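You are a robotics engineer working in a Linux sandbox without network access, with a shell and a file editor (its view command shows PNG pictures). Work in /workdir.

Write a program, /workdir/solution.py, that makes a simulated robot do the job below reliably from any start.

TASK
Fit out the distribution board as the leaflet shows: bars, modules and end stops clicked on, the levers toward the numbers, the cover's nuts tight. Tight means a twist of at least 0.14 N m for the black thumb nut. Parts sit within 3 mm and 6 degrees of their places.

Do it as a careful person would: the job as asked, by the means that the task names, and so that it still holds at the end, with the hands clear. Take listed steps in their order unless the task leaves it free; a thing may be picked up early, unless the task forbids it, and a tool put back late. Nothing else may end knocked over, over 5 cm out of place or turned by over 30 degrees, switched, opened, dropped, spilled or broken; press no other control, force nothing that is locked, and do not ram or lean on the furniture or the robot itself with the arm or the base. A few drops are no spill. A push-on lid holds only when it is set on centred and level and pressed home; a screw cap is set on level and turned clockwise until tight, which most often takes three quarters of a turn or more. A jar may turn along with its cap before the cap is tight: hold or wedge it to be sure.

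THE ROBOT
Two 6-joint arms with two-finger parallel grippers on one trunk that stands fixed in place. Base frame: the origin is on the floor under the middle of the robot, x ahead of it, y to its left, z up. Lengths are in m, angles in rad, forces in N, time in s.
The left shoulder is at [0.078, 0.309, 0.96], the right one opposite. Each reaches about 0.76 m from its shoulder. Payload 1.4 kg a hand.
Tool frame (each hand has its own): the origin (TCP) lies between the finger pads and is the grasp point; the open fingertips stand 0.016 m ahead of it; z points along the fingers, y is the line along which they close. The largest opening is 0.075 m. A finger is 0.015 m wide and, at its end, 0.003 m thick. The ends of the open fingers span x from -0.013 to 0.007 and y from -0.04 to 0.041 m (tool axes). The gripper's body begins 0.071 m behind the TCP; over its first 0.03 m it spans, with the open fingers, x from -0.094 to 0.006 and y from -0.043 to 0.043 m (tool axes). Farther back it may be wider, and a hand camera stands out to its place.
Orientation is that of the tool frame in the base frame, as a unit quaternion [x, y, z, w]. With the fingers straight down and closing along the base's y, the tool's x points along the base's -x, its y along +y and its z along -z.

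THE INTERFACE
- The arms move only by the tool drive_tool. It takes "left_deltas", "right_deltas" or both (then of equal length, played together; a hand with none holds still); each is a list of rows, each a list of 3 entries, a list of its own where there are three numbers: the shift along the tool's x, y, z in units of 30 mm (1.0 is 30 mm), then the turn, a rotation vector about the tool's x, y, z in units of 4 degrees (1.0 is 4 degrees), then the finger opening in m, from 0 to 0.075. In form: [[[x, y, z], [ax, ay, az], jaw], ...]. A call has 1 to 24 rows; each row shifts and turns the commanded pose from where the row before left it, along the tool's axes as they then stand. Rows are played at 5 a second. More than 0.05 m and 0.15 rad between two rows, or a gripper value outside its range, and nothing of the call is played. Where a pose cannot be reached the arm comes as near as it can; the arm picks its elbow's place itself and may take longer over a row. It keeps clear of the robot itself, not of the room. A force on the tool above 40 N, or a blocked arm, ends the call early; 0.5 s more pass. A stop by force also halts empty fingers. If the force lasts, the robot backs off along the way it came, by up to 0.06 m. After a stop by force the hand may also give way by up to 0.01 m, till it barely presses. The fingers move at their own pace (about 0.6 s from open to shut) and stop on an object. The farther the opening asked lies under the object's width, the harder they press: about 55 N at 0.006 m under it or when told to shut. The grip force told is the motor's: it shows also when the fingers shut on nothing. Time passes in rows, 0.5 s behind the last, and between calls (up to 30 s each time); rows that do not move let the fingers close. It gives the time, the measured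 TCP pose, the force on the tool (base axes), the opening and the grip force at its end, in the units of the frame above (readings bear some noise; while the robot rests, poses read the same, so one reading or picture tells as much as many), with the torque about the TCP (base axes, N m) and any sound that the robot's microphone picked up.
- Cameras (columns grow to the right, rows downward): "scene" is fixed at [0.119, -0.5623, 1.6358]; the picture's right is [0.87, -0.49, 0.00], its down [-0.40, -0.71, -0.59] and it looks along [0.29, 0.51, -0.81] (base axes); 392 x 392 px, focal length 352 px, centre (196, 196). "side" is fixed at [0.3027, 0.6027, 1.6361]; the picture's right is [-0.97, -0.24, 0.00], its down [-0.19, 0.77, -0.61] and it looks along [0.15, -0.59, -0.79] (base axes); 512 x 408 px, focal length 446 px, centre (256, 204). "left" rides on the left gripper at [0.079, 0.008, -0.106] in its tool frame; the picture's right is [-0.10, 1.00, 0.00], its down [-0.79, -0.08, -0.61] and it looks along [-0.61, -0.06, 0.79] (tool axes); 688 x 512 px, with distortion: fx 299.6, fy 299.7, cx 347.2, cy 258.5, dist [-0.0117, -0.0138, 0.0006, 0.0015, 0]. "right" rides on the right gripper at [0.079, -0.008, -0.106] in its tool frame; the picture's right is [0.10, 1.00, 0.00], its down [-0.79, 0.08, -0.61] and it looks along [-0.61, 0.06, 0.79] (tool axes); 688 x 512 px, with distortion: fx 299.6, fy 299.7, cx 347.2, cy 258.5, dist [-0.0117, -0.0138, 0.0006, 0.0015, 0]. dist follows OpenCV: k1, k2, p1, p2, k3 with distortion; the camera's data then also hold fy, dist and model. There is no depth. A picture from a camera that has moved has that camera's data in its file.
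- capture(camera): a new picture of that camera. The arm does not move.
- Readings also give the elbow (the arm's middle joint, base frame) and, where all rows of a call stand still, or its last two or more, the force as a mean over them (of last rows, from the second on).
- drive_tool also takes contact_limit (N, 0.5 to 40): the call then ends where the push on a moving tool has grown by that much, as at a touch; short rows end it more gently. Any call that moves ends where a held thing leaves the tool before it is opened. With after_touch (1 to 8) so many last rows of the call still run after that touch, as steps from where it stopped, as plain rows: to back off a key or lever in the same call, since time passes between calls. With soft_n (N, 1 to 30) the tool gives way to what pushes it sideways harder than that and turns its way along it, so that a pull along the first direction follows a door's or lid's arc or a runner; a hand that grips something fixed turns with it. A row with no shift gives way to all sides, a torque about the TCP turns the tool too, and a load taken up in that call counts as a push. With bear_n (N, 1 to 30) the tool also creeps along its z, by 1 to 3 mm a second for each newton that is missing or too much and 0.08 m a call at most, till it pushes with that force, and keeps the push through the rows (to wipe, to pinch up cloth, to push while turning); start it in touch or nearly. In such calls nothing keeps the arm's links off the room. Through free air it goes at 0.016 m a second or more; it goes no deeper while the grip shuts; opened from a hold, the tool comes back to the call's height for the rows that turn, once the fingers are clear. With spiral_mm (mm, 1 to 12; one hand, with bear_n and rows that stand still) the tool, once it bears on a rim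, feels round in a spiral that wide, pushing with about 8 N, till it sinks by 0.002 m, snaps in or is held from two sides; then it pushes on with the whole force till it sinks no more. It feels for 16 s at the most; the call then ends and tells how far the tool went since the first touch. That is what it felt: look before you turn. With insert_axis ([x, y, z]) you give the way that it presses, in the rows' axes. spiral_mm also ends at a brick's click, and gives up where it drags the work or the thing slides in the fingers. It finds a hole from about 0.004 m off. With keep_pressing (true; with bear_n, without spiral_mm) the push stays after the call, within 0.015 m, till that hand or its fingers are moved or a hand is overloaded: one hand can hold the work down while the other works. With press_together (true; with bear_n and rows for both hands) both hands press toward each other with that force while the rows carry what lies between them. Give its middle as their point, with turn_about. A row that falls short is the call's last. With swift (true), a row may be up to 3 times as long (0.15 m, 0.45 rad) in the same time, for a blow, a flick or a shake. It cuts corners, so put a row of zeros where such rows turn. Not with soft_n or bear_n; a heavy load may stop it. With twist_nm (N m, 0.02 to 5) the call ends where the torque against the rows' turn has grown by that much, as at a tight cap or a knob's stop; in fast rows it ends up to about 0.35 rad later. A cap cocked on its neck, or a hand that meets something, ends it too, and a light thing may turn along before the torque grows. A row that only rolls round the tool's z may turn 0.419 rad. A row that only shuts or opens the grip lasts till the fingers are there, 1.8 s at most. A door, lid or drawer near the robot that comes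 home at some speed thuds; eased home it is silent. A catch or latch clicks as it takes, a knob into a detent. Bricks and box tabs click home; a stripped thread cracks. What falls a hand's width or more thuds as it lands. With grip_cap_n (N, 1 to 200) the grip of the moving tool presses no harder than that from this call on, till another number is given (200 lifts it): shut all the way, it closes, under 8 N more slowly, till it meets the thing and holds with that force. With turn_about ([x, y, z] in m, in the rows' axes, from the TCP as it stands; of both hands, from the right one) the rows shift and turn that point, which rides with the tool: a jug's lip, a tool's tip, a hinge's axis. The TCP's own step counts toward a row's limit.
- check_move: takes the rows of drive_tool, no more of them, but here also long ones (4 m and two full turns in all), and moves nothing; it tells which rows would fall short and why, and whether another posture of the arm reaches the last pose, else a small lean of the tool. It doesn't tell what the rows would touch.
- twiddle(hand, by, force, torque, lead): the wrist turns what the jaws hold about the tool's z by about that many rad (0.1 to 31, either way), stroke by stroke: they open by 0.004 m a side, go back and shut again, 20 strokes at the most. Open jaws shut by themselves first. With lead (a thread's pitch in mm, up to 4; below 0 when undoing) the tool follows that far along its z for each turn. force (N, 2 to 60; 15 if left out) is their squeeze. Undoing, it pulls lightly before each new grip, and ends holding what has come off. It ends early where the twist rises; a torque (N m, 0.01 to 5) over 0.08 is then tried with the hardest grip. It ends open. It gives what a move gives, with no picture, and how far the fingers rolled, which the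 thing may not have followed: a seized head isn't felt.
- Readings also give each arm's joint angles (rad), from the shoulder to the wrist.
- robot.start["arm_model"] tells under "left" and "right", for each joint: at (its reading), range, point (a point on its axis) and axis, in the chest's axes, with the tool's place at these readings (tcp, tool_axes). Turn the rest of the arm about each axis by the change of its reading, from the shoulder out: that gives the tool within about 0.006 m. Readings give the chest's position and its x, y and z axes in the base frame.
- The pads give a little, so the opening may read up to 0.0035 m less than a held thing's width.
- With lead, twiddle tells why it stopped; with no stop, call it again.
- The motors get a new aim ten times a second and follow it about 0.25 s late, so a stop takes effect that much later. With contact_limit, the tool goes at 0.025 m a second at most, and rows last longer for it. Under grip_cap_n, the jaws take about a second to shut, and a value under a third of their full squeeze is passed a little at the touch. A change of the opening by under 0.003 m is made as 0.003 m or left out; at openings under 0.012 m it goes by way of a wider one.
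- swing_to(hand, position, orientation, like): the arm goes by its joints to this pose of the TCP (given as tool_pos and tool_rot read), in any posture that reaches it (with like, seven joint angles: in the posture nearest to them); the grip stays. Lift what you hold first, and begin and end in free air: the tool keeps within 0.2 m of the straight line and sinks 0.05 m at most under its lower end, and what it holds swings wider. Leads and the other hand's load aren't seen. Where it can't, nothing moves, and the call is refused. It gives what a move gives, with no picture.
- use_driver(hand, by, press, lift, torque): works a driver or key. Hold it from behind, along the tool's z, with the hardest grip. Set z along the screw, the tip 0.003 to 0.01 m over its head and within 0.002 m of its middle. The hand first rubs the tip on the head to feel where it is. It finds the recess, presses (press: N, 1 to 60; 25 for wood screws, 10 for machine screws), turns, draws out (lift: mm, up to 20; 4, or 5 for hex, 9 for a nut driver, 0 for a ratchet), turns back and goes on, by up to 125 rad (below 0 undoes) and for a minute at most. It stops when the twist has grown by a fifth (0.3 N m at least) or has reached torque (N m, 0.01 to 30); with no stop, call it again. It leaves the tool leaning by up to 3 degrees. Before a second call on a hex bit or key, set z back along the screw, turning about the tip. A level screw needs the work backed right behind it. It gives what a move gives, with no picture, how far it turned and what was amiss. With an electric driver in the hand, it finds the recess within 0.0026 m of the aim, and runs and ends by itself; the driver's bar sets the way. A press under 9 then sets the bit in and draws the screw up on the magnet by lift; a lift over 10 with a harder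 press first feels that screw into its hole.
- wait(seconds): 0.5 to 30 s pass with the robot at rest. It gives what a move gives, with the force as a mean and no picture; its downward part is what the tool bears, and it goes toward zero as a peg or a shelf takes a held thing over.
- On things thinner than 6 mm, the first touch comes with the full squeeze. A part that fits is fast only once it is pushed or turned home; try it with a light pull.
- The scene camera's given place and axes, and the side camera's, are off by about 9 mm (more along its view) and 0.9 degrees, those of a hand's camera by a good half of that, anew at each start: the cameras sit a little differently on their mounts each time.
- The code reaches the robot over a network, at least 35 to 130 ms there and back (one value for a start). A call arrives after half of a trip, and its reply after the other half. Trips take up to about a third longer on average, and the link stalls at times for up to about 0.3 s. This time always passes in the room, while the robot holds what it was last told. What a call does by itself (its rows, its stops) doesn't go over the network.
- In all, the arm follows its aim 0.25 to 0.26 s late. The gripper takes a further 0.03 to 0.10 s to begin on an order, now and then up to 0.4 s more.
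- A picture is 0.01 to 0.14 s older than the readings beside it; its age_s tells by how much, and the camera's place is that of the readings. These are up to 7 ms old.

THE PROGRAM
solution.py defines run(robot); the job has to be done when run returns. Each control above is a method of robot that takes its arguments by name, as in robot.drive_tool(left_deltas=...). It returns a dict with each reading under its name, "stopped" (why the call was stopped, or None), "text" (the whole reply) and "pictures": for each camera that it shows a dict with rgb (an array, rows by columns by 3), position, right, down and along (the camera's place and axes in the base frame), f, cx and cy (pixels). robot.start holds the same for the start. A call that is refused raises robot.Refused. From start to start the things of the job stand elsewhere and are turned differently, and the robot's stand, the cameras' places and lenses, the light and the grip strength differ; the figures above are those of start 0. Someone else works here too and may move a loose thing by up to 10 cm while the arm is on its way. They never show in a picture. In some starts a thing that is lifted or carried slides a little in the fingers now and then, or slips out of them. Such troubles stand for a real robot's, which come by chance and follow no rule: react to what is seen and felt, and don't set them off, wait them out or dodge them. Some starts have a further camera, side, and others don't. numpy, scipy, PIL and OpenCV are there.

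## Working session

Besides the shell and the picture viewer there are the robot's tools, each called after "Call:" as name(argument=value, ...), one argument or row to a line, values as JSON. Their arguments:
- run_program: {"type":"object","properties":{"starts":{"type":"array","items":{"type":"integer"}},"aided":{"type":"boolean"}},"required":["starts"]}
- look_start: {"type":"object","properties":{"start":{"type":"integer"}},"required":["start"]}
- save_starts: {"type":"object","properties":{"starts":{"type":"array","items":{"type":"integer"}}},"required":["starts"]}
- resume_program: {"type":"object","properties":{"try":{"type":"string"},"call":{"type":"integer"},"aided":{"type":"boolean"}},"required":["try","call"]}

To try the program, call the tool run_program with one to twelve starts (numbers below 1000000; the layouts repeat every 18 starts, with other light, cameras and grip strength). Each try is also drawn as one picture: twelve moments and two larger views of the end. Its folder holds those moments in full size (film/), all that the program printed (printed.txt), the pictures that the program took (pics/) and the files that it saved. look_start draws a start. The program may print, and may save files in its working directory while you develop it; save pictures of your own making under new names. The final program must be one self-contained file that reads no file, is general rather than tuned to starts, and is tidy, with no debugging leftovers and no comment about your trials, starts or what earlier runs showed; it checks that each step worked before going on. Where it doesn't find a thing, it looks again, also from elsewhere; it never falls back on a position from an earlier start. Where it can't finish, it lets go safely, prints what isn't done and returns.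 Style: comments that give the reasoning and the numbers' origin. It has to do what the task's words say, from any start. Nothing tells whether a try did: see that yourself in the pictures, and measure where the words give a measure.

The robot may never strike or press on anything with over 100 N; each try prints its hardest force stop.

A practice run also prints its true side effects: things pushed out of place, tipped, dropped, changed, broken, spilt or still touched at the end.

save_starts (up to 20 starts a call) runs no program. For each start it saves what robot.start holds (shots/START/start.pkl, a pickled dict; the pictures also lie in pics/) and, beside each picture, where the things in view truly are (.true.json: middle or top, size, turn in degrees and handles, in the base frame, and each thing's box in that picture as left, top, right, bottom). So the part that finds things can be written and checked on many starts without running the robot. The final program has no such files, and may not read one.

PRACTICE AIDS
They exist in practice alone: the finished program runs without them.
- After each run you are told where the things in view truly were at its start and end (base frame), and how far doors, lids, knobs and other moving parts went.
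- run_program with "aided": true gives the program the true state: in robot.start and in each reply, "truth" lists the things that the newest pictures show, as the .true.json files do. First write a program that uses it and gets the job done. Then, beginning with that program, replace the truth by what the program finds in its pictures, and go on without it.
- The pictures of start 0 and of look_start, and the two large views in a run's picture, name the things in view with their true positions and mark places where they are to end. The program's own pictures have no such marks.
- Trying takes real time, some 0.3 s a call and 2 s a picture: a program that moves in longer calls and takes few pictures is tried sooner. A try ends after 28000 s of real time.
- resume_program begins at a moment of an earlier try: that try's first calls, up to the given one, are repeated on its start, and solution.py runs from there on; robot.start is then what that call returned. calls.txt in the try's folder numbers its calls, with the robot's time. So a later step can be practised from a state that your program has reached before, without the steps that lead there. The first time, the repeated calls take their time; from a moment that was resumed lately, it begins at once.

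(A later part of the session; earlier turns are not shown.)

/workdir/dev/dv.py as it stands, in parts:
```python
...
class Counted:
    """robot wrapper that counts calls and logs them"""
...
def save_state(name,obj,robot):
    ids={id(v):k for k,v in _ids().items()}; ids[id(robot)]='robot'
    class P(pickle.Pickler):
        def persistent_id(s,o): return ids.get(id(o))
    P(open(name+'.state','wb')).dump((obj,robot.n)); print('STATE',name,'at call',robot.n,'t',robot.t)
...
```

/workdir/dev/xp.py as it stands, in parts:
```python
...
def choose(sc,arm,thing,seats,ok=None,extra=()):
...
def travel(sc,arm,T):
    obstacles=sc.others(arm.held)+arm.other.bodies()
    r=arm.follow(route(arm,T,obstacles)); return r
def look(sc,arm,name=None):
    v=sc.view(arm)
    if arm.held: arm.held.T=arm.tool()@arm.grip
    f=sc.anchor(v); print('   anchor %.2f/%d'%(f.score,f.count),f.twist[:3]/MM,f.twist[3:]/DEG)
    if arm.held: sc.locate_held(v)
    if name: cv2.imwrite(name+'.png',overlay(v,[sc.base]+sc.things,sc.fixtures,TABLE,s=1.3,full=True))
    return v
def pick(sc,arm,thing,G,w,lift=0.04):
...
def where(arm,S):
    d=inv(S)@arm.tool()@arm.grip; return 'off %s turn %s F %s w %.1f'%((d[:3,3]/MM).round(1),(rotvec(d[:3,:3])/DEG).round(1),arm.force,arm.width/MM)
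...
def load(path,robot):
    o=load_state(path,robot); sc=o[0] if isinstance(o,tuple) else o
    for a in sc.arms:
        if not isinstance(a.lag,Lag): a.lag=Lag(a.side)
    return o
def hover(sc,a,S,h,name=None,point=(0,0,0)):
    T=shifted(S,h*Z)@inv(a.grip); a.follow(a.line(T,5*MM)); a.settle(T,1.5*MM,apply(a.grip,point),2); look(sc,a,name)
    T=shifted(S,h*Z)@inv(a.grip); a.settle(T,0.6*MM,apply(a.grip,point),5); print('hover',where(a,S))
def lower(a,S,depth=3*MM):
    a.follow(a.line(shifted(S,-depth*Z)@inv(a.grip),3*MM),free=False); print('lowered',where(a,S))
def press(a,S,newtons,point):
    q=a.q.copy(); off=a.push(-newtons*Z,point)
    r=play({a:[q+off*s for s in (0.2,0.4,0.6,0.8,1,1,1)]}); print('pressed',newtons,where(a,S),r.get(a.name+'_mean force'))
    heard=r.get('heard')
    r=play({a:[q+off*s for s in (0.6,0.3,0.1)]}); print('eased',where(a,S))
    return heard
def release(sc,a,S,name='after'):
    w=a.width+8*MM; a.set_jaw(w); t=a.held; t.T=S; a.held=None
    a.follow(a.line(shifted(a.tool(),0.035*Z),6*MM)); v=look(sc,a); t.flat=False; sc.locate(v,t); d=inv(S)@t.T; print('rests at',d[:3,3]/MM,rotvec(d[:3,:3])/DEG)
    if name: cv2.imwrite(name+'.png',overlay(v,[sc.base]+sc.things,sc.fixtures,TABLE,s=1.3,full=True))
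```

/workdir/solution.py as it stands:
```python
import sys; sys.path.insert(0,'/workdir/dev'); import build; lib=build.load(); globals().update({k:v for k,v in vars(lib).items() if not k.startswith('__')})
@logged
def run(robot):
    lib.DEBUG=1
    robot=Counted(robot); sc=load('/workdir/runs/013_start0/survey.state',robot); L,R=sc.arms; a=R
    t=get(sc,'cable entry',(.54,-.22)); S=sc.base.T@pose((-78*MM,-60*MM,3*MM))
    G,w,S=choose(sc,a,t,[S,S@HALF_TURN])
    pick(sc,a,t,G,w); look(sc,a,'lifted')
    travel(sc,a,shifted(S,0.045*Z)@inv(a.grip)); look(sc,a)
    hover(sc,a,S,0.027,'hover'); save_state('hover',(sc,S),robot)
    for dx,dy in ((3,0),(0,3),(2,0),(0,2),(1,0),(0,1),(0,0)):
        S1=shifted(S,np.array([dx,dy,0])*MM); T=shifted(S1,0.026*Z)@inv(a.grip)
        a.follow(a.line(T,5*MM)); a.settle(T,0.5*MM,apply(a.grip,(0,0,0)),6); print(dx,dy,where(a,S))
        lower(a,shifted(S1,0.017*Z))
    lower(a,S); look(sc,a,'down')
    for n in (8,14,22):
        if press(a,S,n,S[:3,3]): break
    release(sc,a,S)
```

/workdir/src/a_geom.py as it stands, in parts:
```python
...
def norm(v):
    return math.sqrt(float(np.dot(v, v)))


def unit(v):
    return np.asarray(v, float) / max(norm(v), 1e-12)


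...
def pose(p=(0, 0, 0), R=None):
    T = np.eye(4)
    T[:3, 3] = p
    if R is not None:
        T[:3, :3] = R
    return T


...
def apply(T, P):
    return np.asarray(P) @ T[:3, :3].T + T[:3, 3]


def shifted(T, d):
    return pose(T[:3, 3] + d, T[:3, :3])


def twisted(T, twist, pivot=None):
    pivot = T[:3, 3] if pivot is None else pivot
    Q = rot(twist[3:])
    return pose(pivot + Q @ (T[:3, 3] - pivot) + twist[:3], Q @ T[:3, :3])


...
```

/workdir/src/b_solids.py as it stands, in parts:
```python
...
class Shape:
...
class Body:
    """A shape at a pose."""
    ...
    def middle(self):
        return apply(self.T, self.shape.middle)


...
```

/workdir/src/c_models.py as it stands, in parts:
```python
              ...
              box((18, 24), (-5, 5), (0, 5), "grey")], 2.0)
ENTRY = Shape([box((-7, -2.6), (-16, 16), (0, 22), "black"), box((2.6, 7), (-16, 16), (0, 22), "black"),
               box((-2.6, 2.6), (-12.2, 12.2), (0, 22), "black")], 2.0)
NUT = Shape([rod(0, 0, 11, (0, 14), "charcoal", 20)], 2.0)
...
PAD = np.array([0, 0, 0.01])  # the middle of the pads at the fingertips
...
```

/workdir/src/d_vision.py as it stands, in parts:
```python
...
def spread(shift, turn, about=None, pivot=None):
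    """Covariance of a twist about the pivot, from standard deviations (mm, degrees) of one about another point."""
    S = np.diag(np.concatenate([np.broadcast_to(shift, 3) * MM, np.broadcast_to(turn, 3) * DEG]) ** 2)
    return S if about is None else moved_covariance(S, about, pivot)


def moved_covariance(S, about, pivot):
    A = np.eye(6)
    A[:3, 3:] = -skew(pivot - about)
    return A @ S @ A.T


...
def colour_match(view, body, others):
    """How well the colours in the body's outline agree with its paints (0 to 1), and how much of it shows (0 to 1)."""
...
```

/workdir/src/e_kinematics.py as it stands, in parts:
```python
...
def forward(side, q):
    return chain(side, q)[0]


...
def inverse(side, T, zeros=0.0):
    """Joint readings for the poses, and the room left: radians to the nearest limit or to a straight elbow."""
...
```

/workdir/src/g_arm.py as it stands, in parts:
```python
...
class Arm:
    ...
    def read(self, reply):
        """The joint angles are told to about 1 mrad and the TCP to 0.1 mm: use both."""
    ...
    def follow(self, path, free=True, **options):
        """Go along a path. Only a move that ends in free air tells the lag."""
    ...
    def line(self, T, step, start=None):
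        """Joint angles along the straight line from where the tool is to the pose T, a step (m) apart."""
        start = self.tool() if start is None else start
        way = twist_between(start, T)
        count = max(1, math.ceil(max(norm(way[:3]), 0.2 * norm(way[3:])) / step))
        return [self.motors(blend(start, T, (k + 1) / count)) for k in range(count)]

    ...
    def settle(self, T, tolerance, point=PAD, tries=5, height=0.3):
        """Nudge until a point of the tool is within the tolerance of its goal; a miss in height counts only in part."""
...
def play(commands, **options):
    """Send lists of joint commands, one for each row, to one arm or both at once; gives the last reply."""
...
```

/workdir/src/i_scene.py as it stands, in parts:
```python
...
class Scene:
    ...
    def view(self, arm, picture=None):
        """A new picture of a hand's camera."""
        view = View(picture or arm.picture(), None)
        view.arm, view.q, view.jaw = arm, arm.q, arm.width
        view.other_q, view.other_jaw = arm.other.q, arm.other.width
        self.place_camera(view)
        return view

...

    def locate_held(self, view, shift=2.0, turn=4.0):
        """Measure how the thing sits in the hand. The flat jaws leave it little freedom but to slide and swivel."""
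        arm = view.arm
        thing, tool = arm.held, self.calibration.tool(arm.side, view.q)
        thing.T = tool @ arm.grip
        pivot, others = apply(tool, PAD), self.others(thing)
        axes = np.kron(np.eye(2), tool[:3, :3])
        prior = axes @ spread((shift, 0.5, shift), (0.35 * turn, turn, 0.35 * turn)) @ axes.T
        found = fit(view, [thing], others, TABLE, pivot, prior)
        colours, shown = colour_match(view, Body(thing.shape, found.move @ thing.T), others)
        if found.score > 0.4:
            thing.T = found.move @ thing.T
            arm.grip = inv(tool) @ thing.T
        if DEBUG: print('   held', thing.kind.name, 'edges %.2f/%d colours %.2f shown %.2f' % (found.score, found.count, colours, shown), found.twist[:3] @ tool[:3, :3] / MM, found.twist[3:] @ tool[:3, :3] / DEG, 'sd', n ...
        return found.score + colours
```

View /workdir/tmp/a.png

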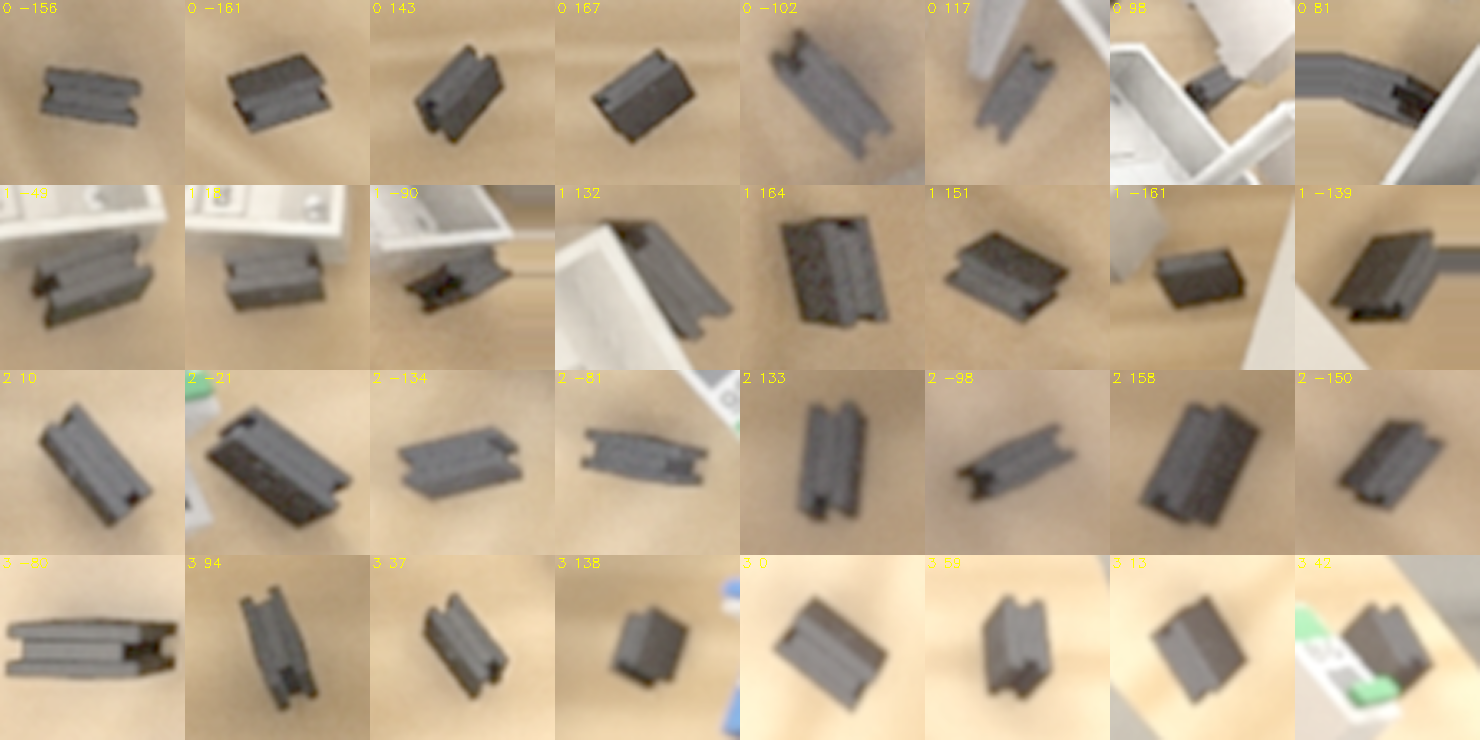

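```bash
cd /workdir; python - <<'EOF'
import re
p='src/c_models.py'; s=open(p).read()
s=s.replace('''ENTRY = Shape([box((-7, -2.6), (-16, 16), (0, 22), "black"), box((2.6, 7), (-16, 16), (0, 22), "black"),
               box((-2.6, 2.6), (-12.2, 12.2), (0, 22), "black")], 2.0)''','''ENTRY = Shape([box((-6.85, -2.6), (-15.6, 15.6), (0, 21.1), "black"), box((2.6, 6.85), (-15.6, 15.6), (0, 21.1), "black"),
               box((-2.6, 2.6), (-11.7, 11.7), (0, 21.1), "black")], 2.0)''')
open(p,'w').write(s)
p='src/i_scene.py'; s=open(p).read()
i=s.index('    def locate_held')
s=s[:i]+'''    def locate_held(self, view, shift=2.5, turn=4.0):
        """Measure how the thing sits in the hand. The flat jaws leave it little freedom but to slide and swivel."""
        arm = view.arm
        thing, tool = arm.held, self.calibration.tool(arm.side, view.q)
        thing.T = tool @ arm.grip
        pivot, others = thing.middle(), self.others(thing)
        axes = np.kron(np.eye(2), tool[:3, :3])
        prior = axes @ spread((shift, 0.5, shift), (0.35 * turn, turn, 0.35 * turn)) @ axes.T
        found = fit(view, [thing], others, TABLE, pivot, moved_covariance(prior, apply(tool, PAD), pivot))
        colours, shown = colour_match(view, Body(thing.shape, found.move @ thing.T), others)
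        if found.score > 0.4:
            # Only its apparent size tells its distance, and bevelled edges make that 0.3 mm unsure. So a change of
            # distance is believed as far as the thing is seen to have slid across the picture too.
            ray, twist = pivot - view.T[:3, 3], found.twist.copy()
            along = (twist[:3] @ unit(ray)) * unit(ray)
            unsure, slid = 0.3 * MM * norm(ray) / thing.shape.radius, norm(twist[:3] - along) + 0.3 * MM
            twist[:3] -= along * unsure ** 2 / (unsure ** 2 + slid ** 2)
            thing.T = twisted(thing.T, twist, pivot)
            arm.grip = inv(tool) @ thing.T
            if DEBUG: print('   held', thing.kind.name, 'edges %.2f/%d colours %.2f shown %.2f' % (found.score, found.count, colours, shown), twist[:3] @ tool[:3, :3] / MM, twist[3:] @ tool[:3, :3] / DEG, 'along %.1f' % (along @ unit(ray) / MM))
        return found.score + colours
'''
open(p,'w').write(s)
EOF
cat dev/head.txt > solution.py; cat >> solution.py <<'EOF'
@logged
def run(robot):
    lib.DEBUG=1
    robot=Counted(robot); sc=load('/workdir/runs/013_start0/survey.state',robot); L,R=sc.arms; a=R
    t=get(sc,'cable entry',(.54,-.22)); S=sc.base.T@pose((-78*MM,-60*MM,3*MM))
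    G,w,S=choose(sc,a,t,[S,S@HALF_TURN])
    pick(sc,a,t,G,w); look(sc,a,'lifted')
    travel(sc,a,shifted(S,0.045*Z)@inv(a.grip)); look(sc,a)
    hover(sc,a,S,0.027,'hover'); save_state('hover',(sc,S),robot)
    for dx,dy in ((3,0),(0,3),(0,-3),(2,0),(0,2),(0,-2),(1,0),(0,1),(0,-1),(-1,0),(0,0)):
        S1=shifted(S,np.array([dx,dy,0])*MM); T=shifted(S1,0.025*Z)@inv(a.grip)
        a.follow(a.line(T,5*MM)); a.settle(T,0.5*MM,apply(a.grip,(0,0,0)),6); print(dx,dy,where(a,S))
        a.follow(a.line(shifted(S1,0.013*Z)@inv(a.grip),3*MM),free=False); print('      ->',where(a,S))
    lower(a,S); look(sc,a,'down')
    for n in (8,14,22):
        if press(a,S,n,S[:3,3]): break
    release(sc,a,S)
EOF
```

```text
(no output)
```

Call:
resume_program(
  try="013_start0",
  call=27,
)

```text
start 0: the program ran to its end; ended at 165 s after 98 calls; force stops 0; side effects: none; picture: runs/024_start0/film.png
truly, at the start (base frame, m): black cable entry middle [0.532, 0.367, 0.751], turned 145.0 degrees; black cable entry middle [0.541, -0.219, 0.751], turned 108.0 degrees; copper busbar middle [0.313, 0.073, 0.743], turned 101.0 degrees; board cover middle [0.676, -0.035, 0.771], turned -90.0 degrees; wide red main switch middle [0.365, 0.316, 0.758], turned -139.0 degrees; wide black leakage breaker middle [0.715, -0.26, 0.758], turned -85.0 degrees; yellow band breaker middle [0.575, 0.161, 0.778], turned -102.0 degrees; blue band breaker middle [0.343, 0.208, 0.778], turned -68.0 degrees; blue band breaker middle [0.594, -0.281, 0.778], turned -103.0 degrees; red band breaker middle [0.461, -0.242, 0.778], turned -87.0 degrees; green band breaker middle [0.472, 0.216, 0.778], turned -72.0 degrees; red band breaker middle [0.443, 0.141, 0.778],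 turned -90.0 degrees; green band breaker middle [0.424, -0.332, 0.778], turned -103.0 degrees; plain blank module middle [0.581, -0.366, 0.749], turned 35.0 degrees; grey end stop middle [0.691, 0.212, 0.745], turned -42.0 degrees; black thumb nut middle [0.381, 0.091, 0.747], turned 96.0 degrees
truly, at the end (base frame, m): black cable entry middle [0.532, 0.367, 0.751], turned 145.0 degrees; black cable entry middle [0.407, -0.1, 0.755], turned -90.0 degrees; copper busbar middle [0.313, 0.073, 0.743], turned 101.0 degrees; board cover middle [0.676, -0.035, 0.771], turned -90.0 degrees; wide red main switch middle [0.365, 0.316, 0.758], turned -139.0 degrees; wide black leakage breaker middle [0.715, -0.26, 0.758], turned -85.0 degrees; yellow band breaker middle [0.575, 0.161, 0.778], turned -102.0 degrees; blue band breaker middle [0.343, 0.208, 0.778], turned -68.0 degrees; blue band breaker middle [0.594, -0.281, 0.778], turned -103.0 degrees; red band breaker middle [0.461, -0.242, 0.778], turned -87.0 degrees; green band breaker middle [0.472, 0.216, 0.778], turned -72.0 degrees; red band breaker middle [0.443, 0.141, 0.778], turned -90.0 degrees; green band breaker middle [0.424, -0.332, 0.778], turned -103.0 degrees; plain blank module middle [0.581, -0.366, 0.749], turned 35.0 degrees; grey end stop middle [0.691, 0.212, 0.745], turned -42.0 degrees; black thumb nut middle [0.381, 0.091, 0.747], turned 96.0 degrees
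```

```bash
cd /workdir; cat $(ls -d runs/*|tail -1)/log.txt
```

```text
grasp 68 cost 0.02 gaps 0.0051489584147930145 0.004450000356882811 at [ 0.  0. 14.] z [ 0.003  0.174 -0.985] x [-0.018 -0.985 -0.174]
   anchor 0.75/235 [-0.573  1.058 -1.725] [-0.031 -0.263  0.237]
   locate cable entry edges 0.82/115 colours 0.81 shown 1.00 [ 0.763 -0.517 -0.033] [ 0.001 -0.004  0.263]
   anchor 0.74/235 [0.089 0.013 0.05 ] [ 0.002 -0.033  0.019]
   locate cable entry edges 0.83/115 colours 0.82 shown 1.00 [-0.011  0.102 -0.006] [-0.007  0.001 -0.122]
closed 0.013 49.4 [-0.557  0.181 -0.153]
lifted 0.013
   anchor 0.70/225 [-0.771 -0.392  0.091] [-0.055  0.023 -0.003]
   held cable entry edges 0.86/80 colours 0.88 shown 0.94 [-0.476 -0.62   0.072] [ 0.624 -1.585  0.462] along 1.6
   anchor 0.77/450 [-3.588  1.962  0.686] [0.186 0.174 0.145]
   held cable entry edges 0.88/76 colours 0.90 shown 0.94 [0.016 0.038 0.03 ] [-0.734  0.096 -0.078] along 0.7
   anchor 0.74/450 [-0.188  0.169  0.608] [ 0.09  -0.048 -0.008]
   held cable entry edges 0.86/76 colours 0.92 shown 0.94 [-0.062 -0.079 -0.001] [-0.159 -0.124  0.207] along 0.9
hover off [-0.4 -0.2 26.9] turn [ 0.1 -0.1 -0.1] F [ 0.8 -0.7  0.6] w 13.0
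STATE hover at call 44 t 80.0
3 0 off [-3.3 -0.5 25.2] turn [-0.1  0.1  0.1] F [-0.9  0.3 -0.7] w 13.0
      -> off [-2.6 -0.1 21.3] turn [-0.  -0.   0.1] F [-1.3 -0.8  6.7] w 13.0
0 3 off [ 0.1 -3.3 25.9] turn [0.  0.  0.1] F [-1.7 -1.8 -1.4] w 13.0
      -> off [-0.7 -3.3 21.4] turn [-0.2  0.2  0.1] F [-2.6 -2.2  5.8] w 13.0
0 -3 off [ 0.3  2.  25.2] turn [-0.2  0.1  0.1] F [-0.4 -1.1  0. ] w 13.0
      -> off [-0.8  2.2 19.4] turn [-0.4  0.1  0.1] F [-0.5  0.   3.8] w 13.0
2 0 off [-1.6  0.1 25.2] turn [-0.   0.1 -0.1] F [-2.6 -2.4 -0.5] w 13.0
      -> off [-3.4 -1.2 21.2] turn [-0.3  0.2  0. ] F [-0.4 -1.4  6.3] w 13.0
0 2 off [ 0.2 -2.1 24.7] turn [-0.  -0.1 -0.1] F [ 2.3  1.4 -0.1] w 13.0
      -> off [-0.3 -3.1 21.1] turn [-0.2  0.2 -0.1] F [0.9 0.  7.2] w 13.0
0 -2 off [ 1.3  2.7 24.7] turn [ 0.2 -0.5  0.1] F [-0.7 -2.1 -1.4] w 13.0
      -> off [-0.3  1.9 19.3] turn [-0.2  0.3  0.1] F [-1.6 -0.5  4.7] w 13.0
1 0 off [-1.2  0.2 25.1] turn [-0.1 -0.1 -0.1] F [ 1.1  0.3 -0.2] w 13.0
      -> off [ 0.2  0.6 11.6] turn [ 0.  -0.3 -0.1] F [-0.6  0.1  3.4] w 13.0
0 1 off [-0.4 -0.7 24.8] turn [-0.1 -0.2  0.1] F [2.  0.  1.2] w 13.0
      -> off [ 0.9 -0.3 10.9] turn [ 0.  -0.1  0.2] F [-0.2 -0.1  2.2] w 13.0
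0 -1 off [-0.2  0.6 25.4] turn [-0.2 -0.1 -0.1] F [-2.3 -0.2  0. ] w 13.0
      -> off [ 1.4  0.2 21.5] turn [ 0.1 -0.2  0.1] F [-0.9 -1.2  7.6] w 13.0
-1 0 off [ 1.3 -0.1 25. ] turn [-0.  -0.1  0.1] F [ 3.5  2.2 -0.8] w 13.0
      -> off [ 1.5  0.2 21.3] turn [-0.1  0.2 -0.1] F [-0.3 -1.   5.6] w 13.0
0 0 off [-0.2 -0.1 25.4] turn [-0.1  0.1 -0.1] F [-2.6 -1.4  0.6] w 13.0
      -> off [-0.1  1.2  9.5] turn [ 0.3 -0.3 -0.2] F [-1.8 -1.1  3. ] w 13.0
lowered off [ 0.4  0.8 -0. ] turn [ 0.4 -0.2 -0.1] F [ 0.5 -0.5  5.9] w 13.0
   anchor 0.70/450 [-0.074 -0.594 -0.327] [ 0.002 -0.019 -0.015]
   held cable entry edges 0.78/50 colours 0.88 shown 0.79 [ 0.043 -0.174  0.089] [ 0.6   -0.27   0.981] along 0.9
pressed 8 off [ 1.  -0.4 -0.4] turn [ 0.1  0.2 -1. ] F [-0.5 -1.3  8. ] w 13.0 [-1.62, -1.42, 8.18]
eased off [-0.2  0.4  0.8] turn [ 0.1  0.3 -1.1] F [-0.2 -0.7  0.6] w 13.0
pressed 14 off [ 1.6 -0.4 -1.1] turn [-0.1  0.2 -1.1] F [ 2.8  1.3 11.8] w 13.0 [2.25, 0.98, 12.1]
eased off [ 0.4 -0.3  0.8] turn [-0.   0.4 -1. ] F [ 1.1 -0.3  2. ] w 13.0
pressed 22 off [ 1.7  0.  -2.4] turn [-0.1  0.2 -1. ] F [ 2.1  1.4 19.9] w 13.0 [1.51, 0.81, 19.45]
eased off [ 0.3 -0.1  0.9] turn [-0.3  0.4 -1.1] F [-1.3 -0.7  2.1] w 13.0
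   anchor 0.75/450 [0.143 0.061 0.896] [ 0.041 -0.085 -0.022]
   locate cable entry edges 0.76/94 colours 0.78 shown 0.89 [-0.58   0.705 -0.159] [0.582 0.128 0.474]
rests at [ 0.618 -0.799 -0.157] [-0.58  -0.139  0.474]
wall 101 cpu 3
```

```bash
cd /workdir; cat >> dev/xp.py <<'EOF'
def resync(a,up=0.0):
    """after a call that moved the command by itself"""
    T=forward(a.side,a.q); T=shifted(T,up*Z)
    r=a.robot.swing_to(hand=a.name,position=T[:3,3].tolist(),orientation=Rotation.from_matrix(T[:3,:3]).as_quat().tolist(),like=np.insert(a.q,2,0).tolist())
    a.aim=T; a.command=inverse(a.side,T)[0]; a.read(r); a.other.read(r); return r
def spiral(a,S,mm=5,n=8,rows=3):
    ax=(a.aim[:3,:3].T@(forward(a.side,a.q)[:3,:3]@a.tool()[:3,:3].T@-Z))
    r=play({a:[a.command]*rows},bear_n=n,spiral_mm=mm,insert_axis=ax.tolist()); print('spiral',where(a,S),'t',r['time_s'],'|',r['text'][:300].replace('\n',' / '))
    a.command=a.q.copy(); a.aim=forward(a.side,a.q); return r
EOF
cat dev/head.txt > solution.py; cat >> solution.py <<'EOF'
@logged
def run(robot):
    lib.DEBUG=1
    robot=Counted(robot); sc,S=load('/workdir/runs/024_start0/hover.state',robot); L,R=sc.arms; a=R
    for dx,dy in ((2.5,0),(0,2.5),(-2,-2),(2,-2)):
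        S1=shifted(S,np.array([dx,dy,0])*MM); T=shifted(S1,0.025*Z)@inv(a.grip)
        a.follow(a.line(T,5*MM)); a.settle(T,0.5*MM,apply(a.grip,(0,0,0)),6); print(dx,dy,where(a,S))
        a.follow(a.line(shifted(S1,0.019*Z)@inv(a.grip),3*MM),free=False); print('      ->',where(a,S),robot.t)
        spiral(a,S)
        a.follow(a.line(shifted(a.tool(),0.035*Z),5*MM),free=False); print('up',where(a,S)); resync(a); print('synced',where(a,S),robot.t); look(sc,a)
    hover(sc,a,S,0.025)
    lower(a,S)
    for n in (22,30,37):
        if press(a,S,n,S[:3,3]): break
    release(sc,a,S)
EOF
```

```text
(no output)
```

Call:
resume_program(
  try="024_start0",
  call=44,
)

```text
start 0: the program ran to its end; ended at 198 s after 42 calls; force stops 0; side effects: none; picture: runs/025_start0/film.png
truly, at the start (base frame, m): black cable entry middle [0.532, 0.367, 0.751], turned 145.0 degrees; black cable entry middle [0.541, -0.219, 0.751], turned 108.0 degrees; copper busbar middle [0.313, 0.073, 0.743], turned 101.0 degrees; board cover middle [0.676, -0.035, 0.771], turned -90.0 degrees; wide red main switch middle [0.365, 0.316, 0.758], turned -139.0 degrees; wide black leakage breaker middle [0.715, -0.26, 0.758], turned -85.0 degrees; yellow band breaker middle [0.575, 0.161, 0.778], turned -102.0 degrees; blue band breaker middle [0.343, 0.208, 0.778], turned -68.0 degrees; blue band breaker middle [0.594, -0.281, 0.778], turned -103.0 degrees; red band breaker middle [0.461, -0.242, 0.778], turned -87.0 degrees; green band breaker middle [0.472, 0.216, 0.778], turned -72.0 degrees; red band breaker middle [0.443, 0.141, 0.778], turned -90.0 degrees; green band breaker middle [0.424, -0.332, 0.778], turned -103.0 degrees; plain blank module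 middle [0.581, -0.366, 0.749], turned 35.0 degrees; grey end stop middle [0.691, 0.212, 0.745], turned -42.0 degrees; black thumb nut middle [0.381, 0.091, 0.747], turned 96.0 degrees
truly, at the end (base frame, m): black cable entry middle [0.532, 0.367, 0.751], turned 145.0 degrees; black cable entry middle [0.407, -0.1, 0.755], turned -90.0 degrees; copper busbar middle [0.313, 0.073, 0.743], turned 101.0 degrees; board cover middle [0.676, -0.035, 0.771], turned -90.0 degrees; wide red main switch middle [0.365, 0.316, 0.758], turned -139.0 degrees; wide black leakage breaker middle [0.715, -0.26, 0.758], turned -85.0 degrees; yellow band breaker middle [0.575, 0.161, 0.778], turned -102.0 degrees; blue band breaker middle [0.343, 0.208, 0.778], turned -68.0 degrees; blue band breaker middle [0.594, -0.281, 0.778], turned -103.0 degrees; red band breaker middle [0.461, -0.242, 0.778], turned -87.0 degrees; green band breaker middle [0.472, 0.216, 0.778], turned -72.0 degrees; red band breaker middle [0.443, 0.141, 0.778], turned -90.0 degrees; green band breaker middle [0.424, -0.332, 0.778], turned -103.0 degrees; plain blank module middle [0.581, -0.366, 0.749], turned 35.0 degrees; grey end stop middle [0.691, 0.212, 0.745], turned -42.0 degrees; black thumb nut middle [0.381, 0.091, 0.747], turned 96.0 degrees
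```

```bash
cd /workdir; cat $(ls -d runs/*|tail -1)/log.txt
```

```text
2.5 0 off [-2.4  0.2 24.7] turn [-0.1  0.1 -0.1] F [-3.1 -2.7  1.2] w 13.0
      -> off [-2.8 -1.8 21.7] turn [-0.3  0.2  0.1] F [-3.8 -3.1  3.8] w 13.0 83.6
   [call 49 drive_tool] None {'the right tool went since the first touch': [0.0013, 0.0002, -0.0008]}
spiral off [-5.4 -0.9 20.2] turn [-3.1  2.   0.2] F [ 1.5  3.4 13.1] w 13.0 t 101.1 | time_s: 101.1 / left_tool_pos: [0.285, 0.4363, 0.9884] / left_tool_rot: [-0.104, 0.995, 0.001, 0.005] / left_contact_force: [2.0, 1.1, -0.1] / left_mean force: [2.57, 0.91, 0.49] / left_ft_torque: [-0.03, -0.08, 0.02] / left_gripper_width: 0.012 / left_grip_force: 0.0 / left_joint angles: [-0.497, 0.115, 0.0, 1.669
up off [ 6.1  9.5 31.4] turn [-1.2 -0.6  0.3] F [-1.   1.2 -3. ] w 13.0
synced off [ 6.8  8.5 30.8] turn [-1.4 -0.7  0.4] F [ 1.8  1.9 -0.4] w 13.0 104.2
   anchor 0.55/450 [0.861 0.041 0.522] [ 0.064 -0.089 -0.074]
   held cable entry edges 0.92/77 colours 0.90 shown 0.94 [-0.018  0.234  0.049] [-0.368 -0.546 -0.67 ] along 1.1
0 2.5 off [-0.4 -2.6 24.4] turn [-0.5 -0.1  0.2] F [-5.1 -4.3  0.6] w 13.0
      -> off [-0.2 -3.7 21.5] turn [-0.   0.2  0. ] F [-2.7 -2.6  4.2] w 13.0 107.0
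   [call 55 drive_tool] None {'the right tool went since the first touch': [-0.0001, -0.0008, -0.0008]}
spiral off [-1.  -1.9 20. ] turn [-3.2  1.3  0.1] F [ 1.4  1.7 12.8] w 13.0 t 124.5 | time_s: 124.5 / left_tool_pos: [0.2845, 0.4363, 0.9885] / left_tool_rot: [-0.104, 0.995, 0.001, 0.005] / left_contact_force: [1.1, 1.2, 0.8] / left_mean force: [1.99, 0.72, 0.23] / left_ft_torque: [-0.01, -0.02, 0.01] / left_gripper_width: 0.012 / left_grip_force: 0.1 / left_joint angles: [-0.499, 0.113, 0.0, 1.669
up off [10.5  9.1 31.4] turn [-0.3 -0.3  0.1] F [ 1.  -0.2 -2.7] w 13.0
synced off [10.2  9.4 30.5] turn [-0.4 -0.4  0.1] F [0.  0.6 0.9] w 13.0 127.5
   anchor 0.55/450 [ 0.068 -0.002 -0.111] [-0.009  0.014 -0.012]
   held cable entry edges 0.77/77 colours 0.89 shown 0.95 [-0.015 -0.073  0.02 ] [-0.605  0.142 -0.179] along 0.8
-2 -2 off [ 1.8  1.8 25. ] turn [-0.4 -0.  -0.1] F [-5.  -3.7  1.8] w 13.0
      -> off [ 1.3  1.4 21. ] turn [-0.4  0.2  0. ] F [-1.  -0.3  1.1] w 13.0 130.4
   [call 61 drive_tool] None {'the right tool went since the first touch': [0.0, -0.0006, -0.0002]}
spiral off [ 0.1  3.7 -1.4] turn [-1.6  0.7  0.2] F [ 2.   4.3 12.6] w 13.0 t 149.5 | time_s: 149.5 / left_tool_pos: [0.2841, 0.4366, 0.989] / left_tool_rot: [-0.104, 0.995, 0.001, 0.005] / left_contact_force: [1.6, 0.7, -0.3] / left_mean force: [1.53, 0.5, 0.08] / left_ft_torque: [-0.01, -0.06, 0.02] / left_gripper_width: 0.012 / left_grip_force: 0.0 / left_joint angles: [-0.499, 0.112, 0.0, 1.67, 
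up off [ 1.3  3.6 10.7] turn [-1.6  0.8  0.4] F [ 4.8  3.  -5.6] w 13.0
synced off [ 1.   1.2 10.5] turn [-1.8  1.   0.5] F [-3.4 -1.9  0. ] w 13.0 152.6
   anchor 0.70/450 [-0.658 -0.403 -0.27 ] [-0.08   0.003  0.003]
   held cable entry edges 0.88/68 colours 0.90 shown 0.88 [-0.054 -0.076  0.   ] [ 0.623 -0.216  0.525] along 0.9
2 -2 off [-2.1  1.9 24.6] turn [-0.  -0.2  0. ] F [ 2.6  0.7 -1.2] w 13.0
      -> off [-1.3  2.7 21.6] turn [ 0.1 -0.1 -0.1] F [-1.1 -1.7  3.3] w 13.0 157.0
   [call 69 drive_tool] None {'the right tool went since the first touch': [0.0003, -0.0009, 0.0002]}
spiral off [-2.4  3.3 20.5] turn [-0.8  3.2 -0.1] F [ 3.4  1.6 12.8] w 13.0 t 174.6 | time_s: 174.6 / left_tool_pos: [0.2838, 0.4364, 0.9892] / left_tool_rot: [-0.104, 0.995, 0.002, 0.005] / left_contact_force: [1.4, 0.7, -0.4] / left_mean force: [1.19, 0.41, 0.02] / left_ft_torque: [-0.01, -0.02, 0.05] / left_gripper_width: 0.012 / left_grip_force: 0.1 / left_joint angles: [-0.499, 0.112, 0.0, 1.67
up off [11.2 12.  33.4] turn [ 0.9  0.9 -0. ] F [ 3.7  1.1 -4.3] w 13.0
synced off [10.8 13.  33. ] turn [ 1.   0.9 -0.1] F [ 0.5  0.9 -0.8] w 13.0 177.7
   anchor 0.75/450 [ 0.142 -0.599  0.144] [ 0.016 -0.006 -0.033]
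   held cable entry edges 0.85/77 colours 0.89 shown 0.95 [-0.001  0.057  0.011] [-0.022  0.125 -0.498] along 0.5
   anchor 0.76/450 [ 0.078 -0.093  0.273] [ 0.045 -0.006  0.   ]
   held cable entry edges 0.88/77 colours 0.92 shown 0.95 [-0.004  0.009  0.015] [-0.181  0.053  0.439] along 0.8
hover off [-0.4 -0.5 24.7] turn [ 0.2 -0.1 -0.3] F [ 3.6  1.8 -0.8] w 13.0
lowered off [ 0.8  0.5 -0.3] turn [ 0.2 -0.2 -0.1] F [-0.8 -0.2  4.4] w 13.0
pressed 22 off [ 2.5  0.7 -3.3] turn [ 0.1 -0.6 -0.2] F [-0.6 -0.7 18.6] w 13.0 [-1.73, -0.78, 19.32]
eased off [ 0.9  0.2 -0.3] turn [ 0.1 -0.2 -0.2] F [-4.6 -4.2  2.8] w 13.0
pressed 30 off [ 5.7  0.6 -5.2] turn [ 0.1 -1.  -0.1] F [ 0.6 -1.4 25.5] w 13.0 [-0.94, -0.82, 26.44]
eased off [ 1.2  0.1 -0. ] turn [ 0.1 -0.3 -0.2] F [-0.1 -0.8  1.2] w 13.0
pressed 37 off [ 7.8  1.9 -9.8] turn [ 0.4 -1.6 -0.2] F [-2.2 -2.2 31.7] w 13.0 [-1.29, -0.77, 31.37]
eased off [ 1.2  0.1 -0.4] turn [-0.2 -0.5 -0.3] F [-1.2 -0.6  2.5] w 13.0
   anchor 0.75/450 [ 0.505 -0.206  0.405] [-0.005 -0.059 -0.012]
   locate cable entry edges 0.78/103 colours 0.75 shown 0.89 [-0.404 -0.23   0.409] [0.911 0.209 0.531]
rests at [0.441 0.07  0.408] [-0.907 -0.225  0.531]
wall 127 cpu 3
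```

```bash
cd /workdir; cat runs/012_start9/solution.py; ls shots; ls runs/012_start9
```

```text
exec(open('/workdir/dev/dv.py').read())
SURVEY=[[0.06,0.34,1.5,1.37,1.42,0.03],[0.18,0.58,1.33,1.1,2.0,-1.75],[0.55,0.41,1.66,0.84,2.26,-1.88],[0.38,0.45,1.45,1.25,1.6,0.6],[0.08,0.72,1.19,1.26,0.9,1.82],[-0.31,0.68,1.44,0.73,0.97,1.93]]
@logged
def run(robot):
    out=[]; cal,L,R=make_arms(robot)
    def snap(a,tag):
        pic=dict(a.picture()); pic['png']=cv2.imencode('.png',pic.pop('rgb'))[1]
        out.append(dict(h=a.name,tag=tag,pic=pic,q=a.q,w=a.width)); print(a.name,tag,a.q,a.width,a.force)
    for k,q in enumerate(SURVEY):
        q=np.array(q); r=play({L:[q,q],R:[q,q]}); print(r['time_s'],r['stopped'],[x for x in r if not x.startswith(('left_','right_'))])
        if k==0:
            for w in (0.04,0.012):
                for a in (L,R): snap(a,'jaw'); a.jaw=w
                play({L:[q]*3,R:[q]*3})
        for a in (L,R): snap(a,'survey')
    pickle.dump(out,open('log.pkl','wb'))
0
1
10
11
12
13
14
15
16
17
2
3
4
5
6
7
8
9
calls.txt
film
film.png
log.pkl
log.txt
pics
printed.txt
solution.py
```

```bash
cd /workdir; cp runs/012_start9/solution.py solution.py
```

```text
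(no output)
```

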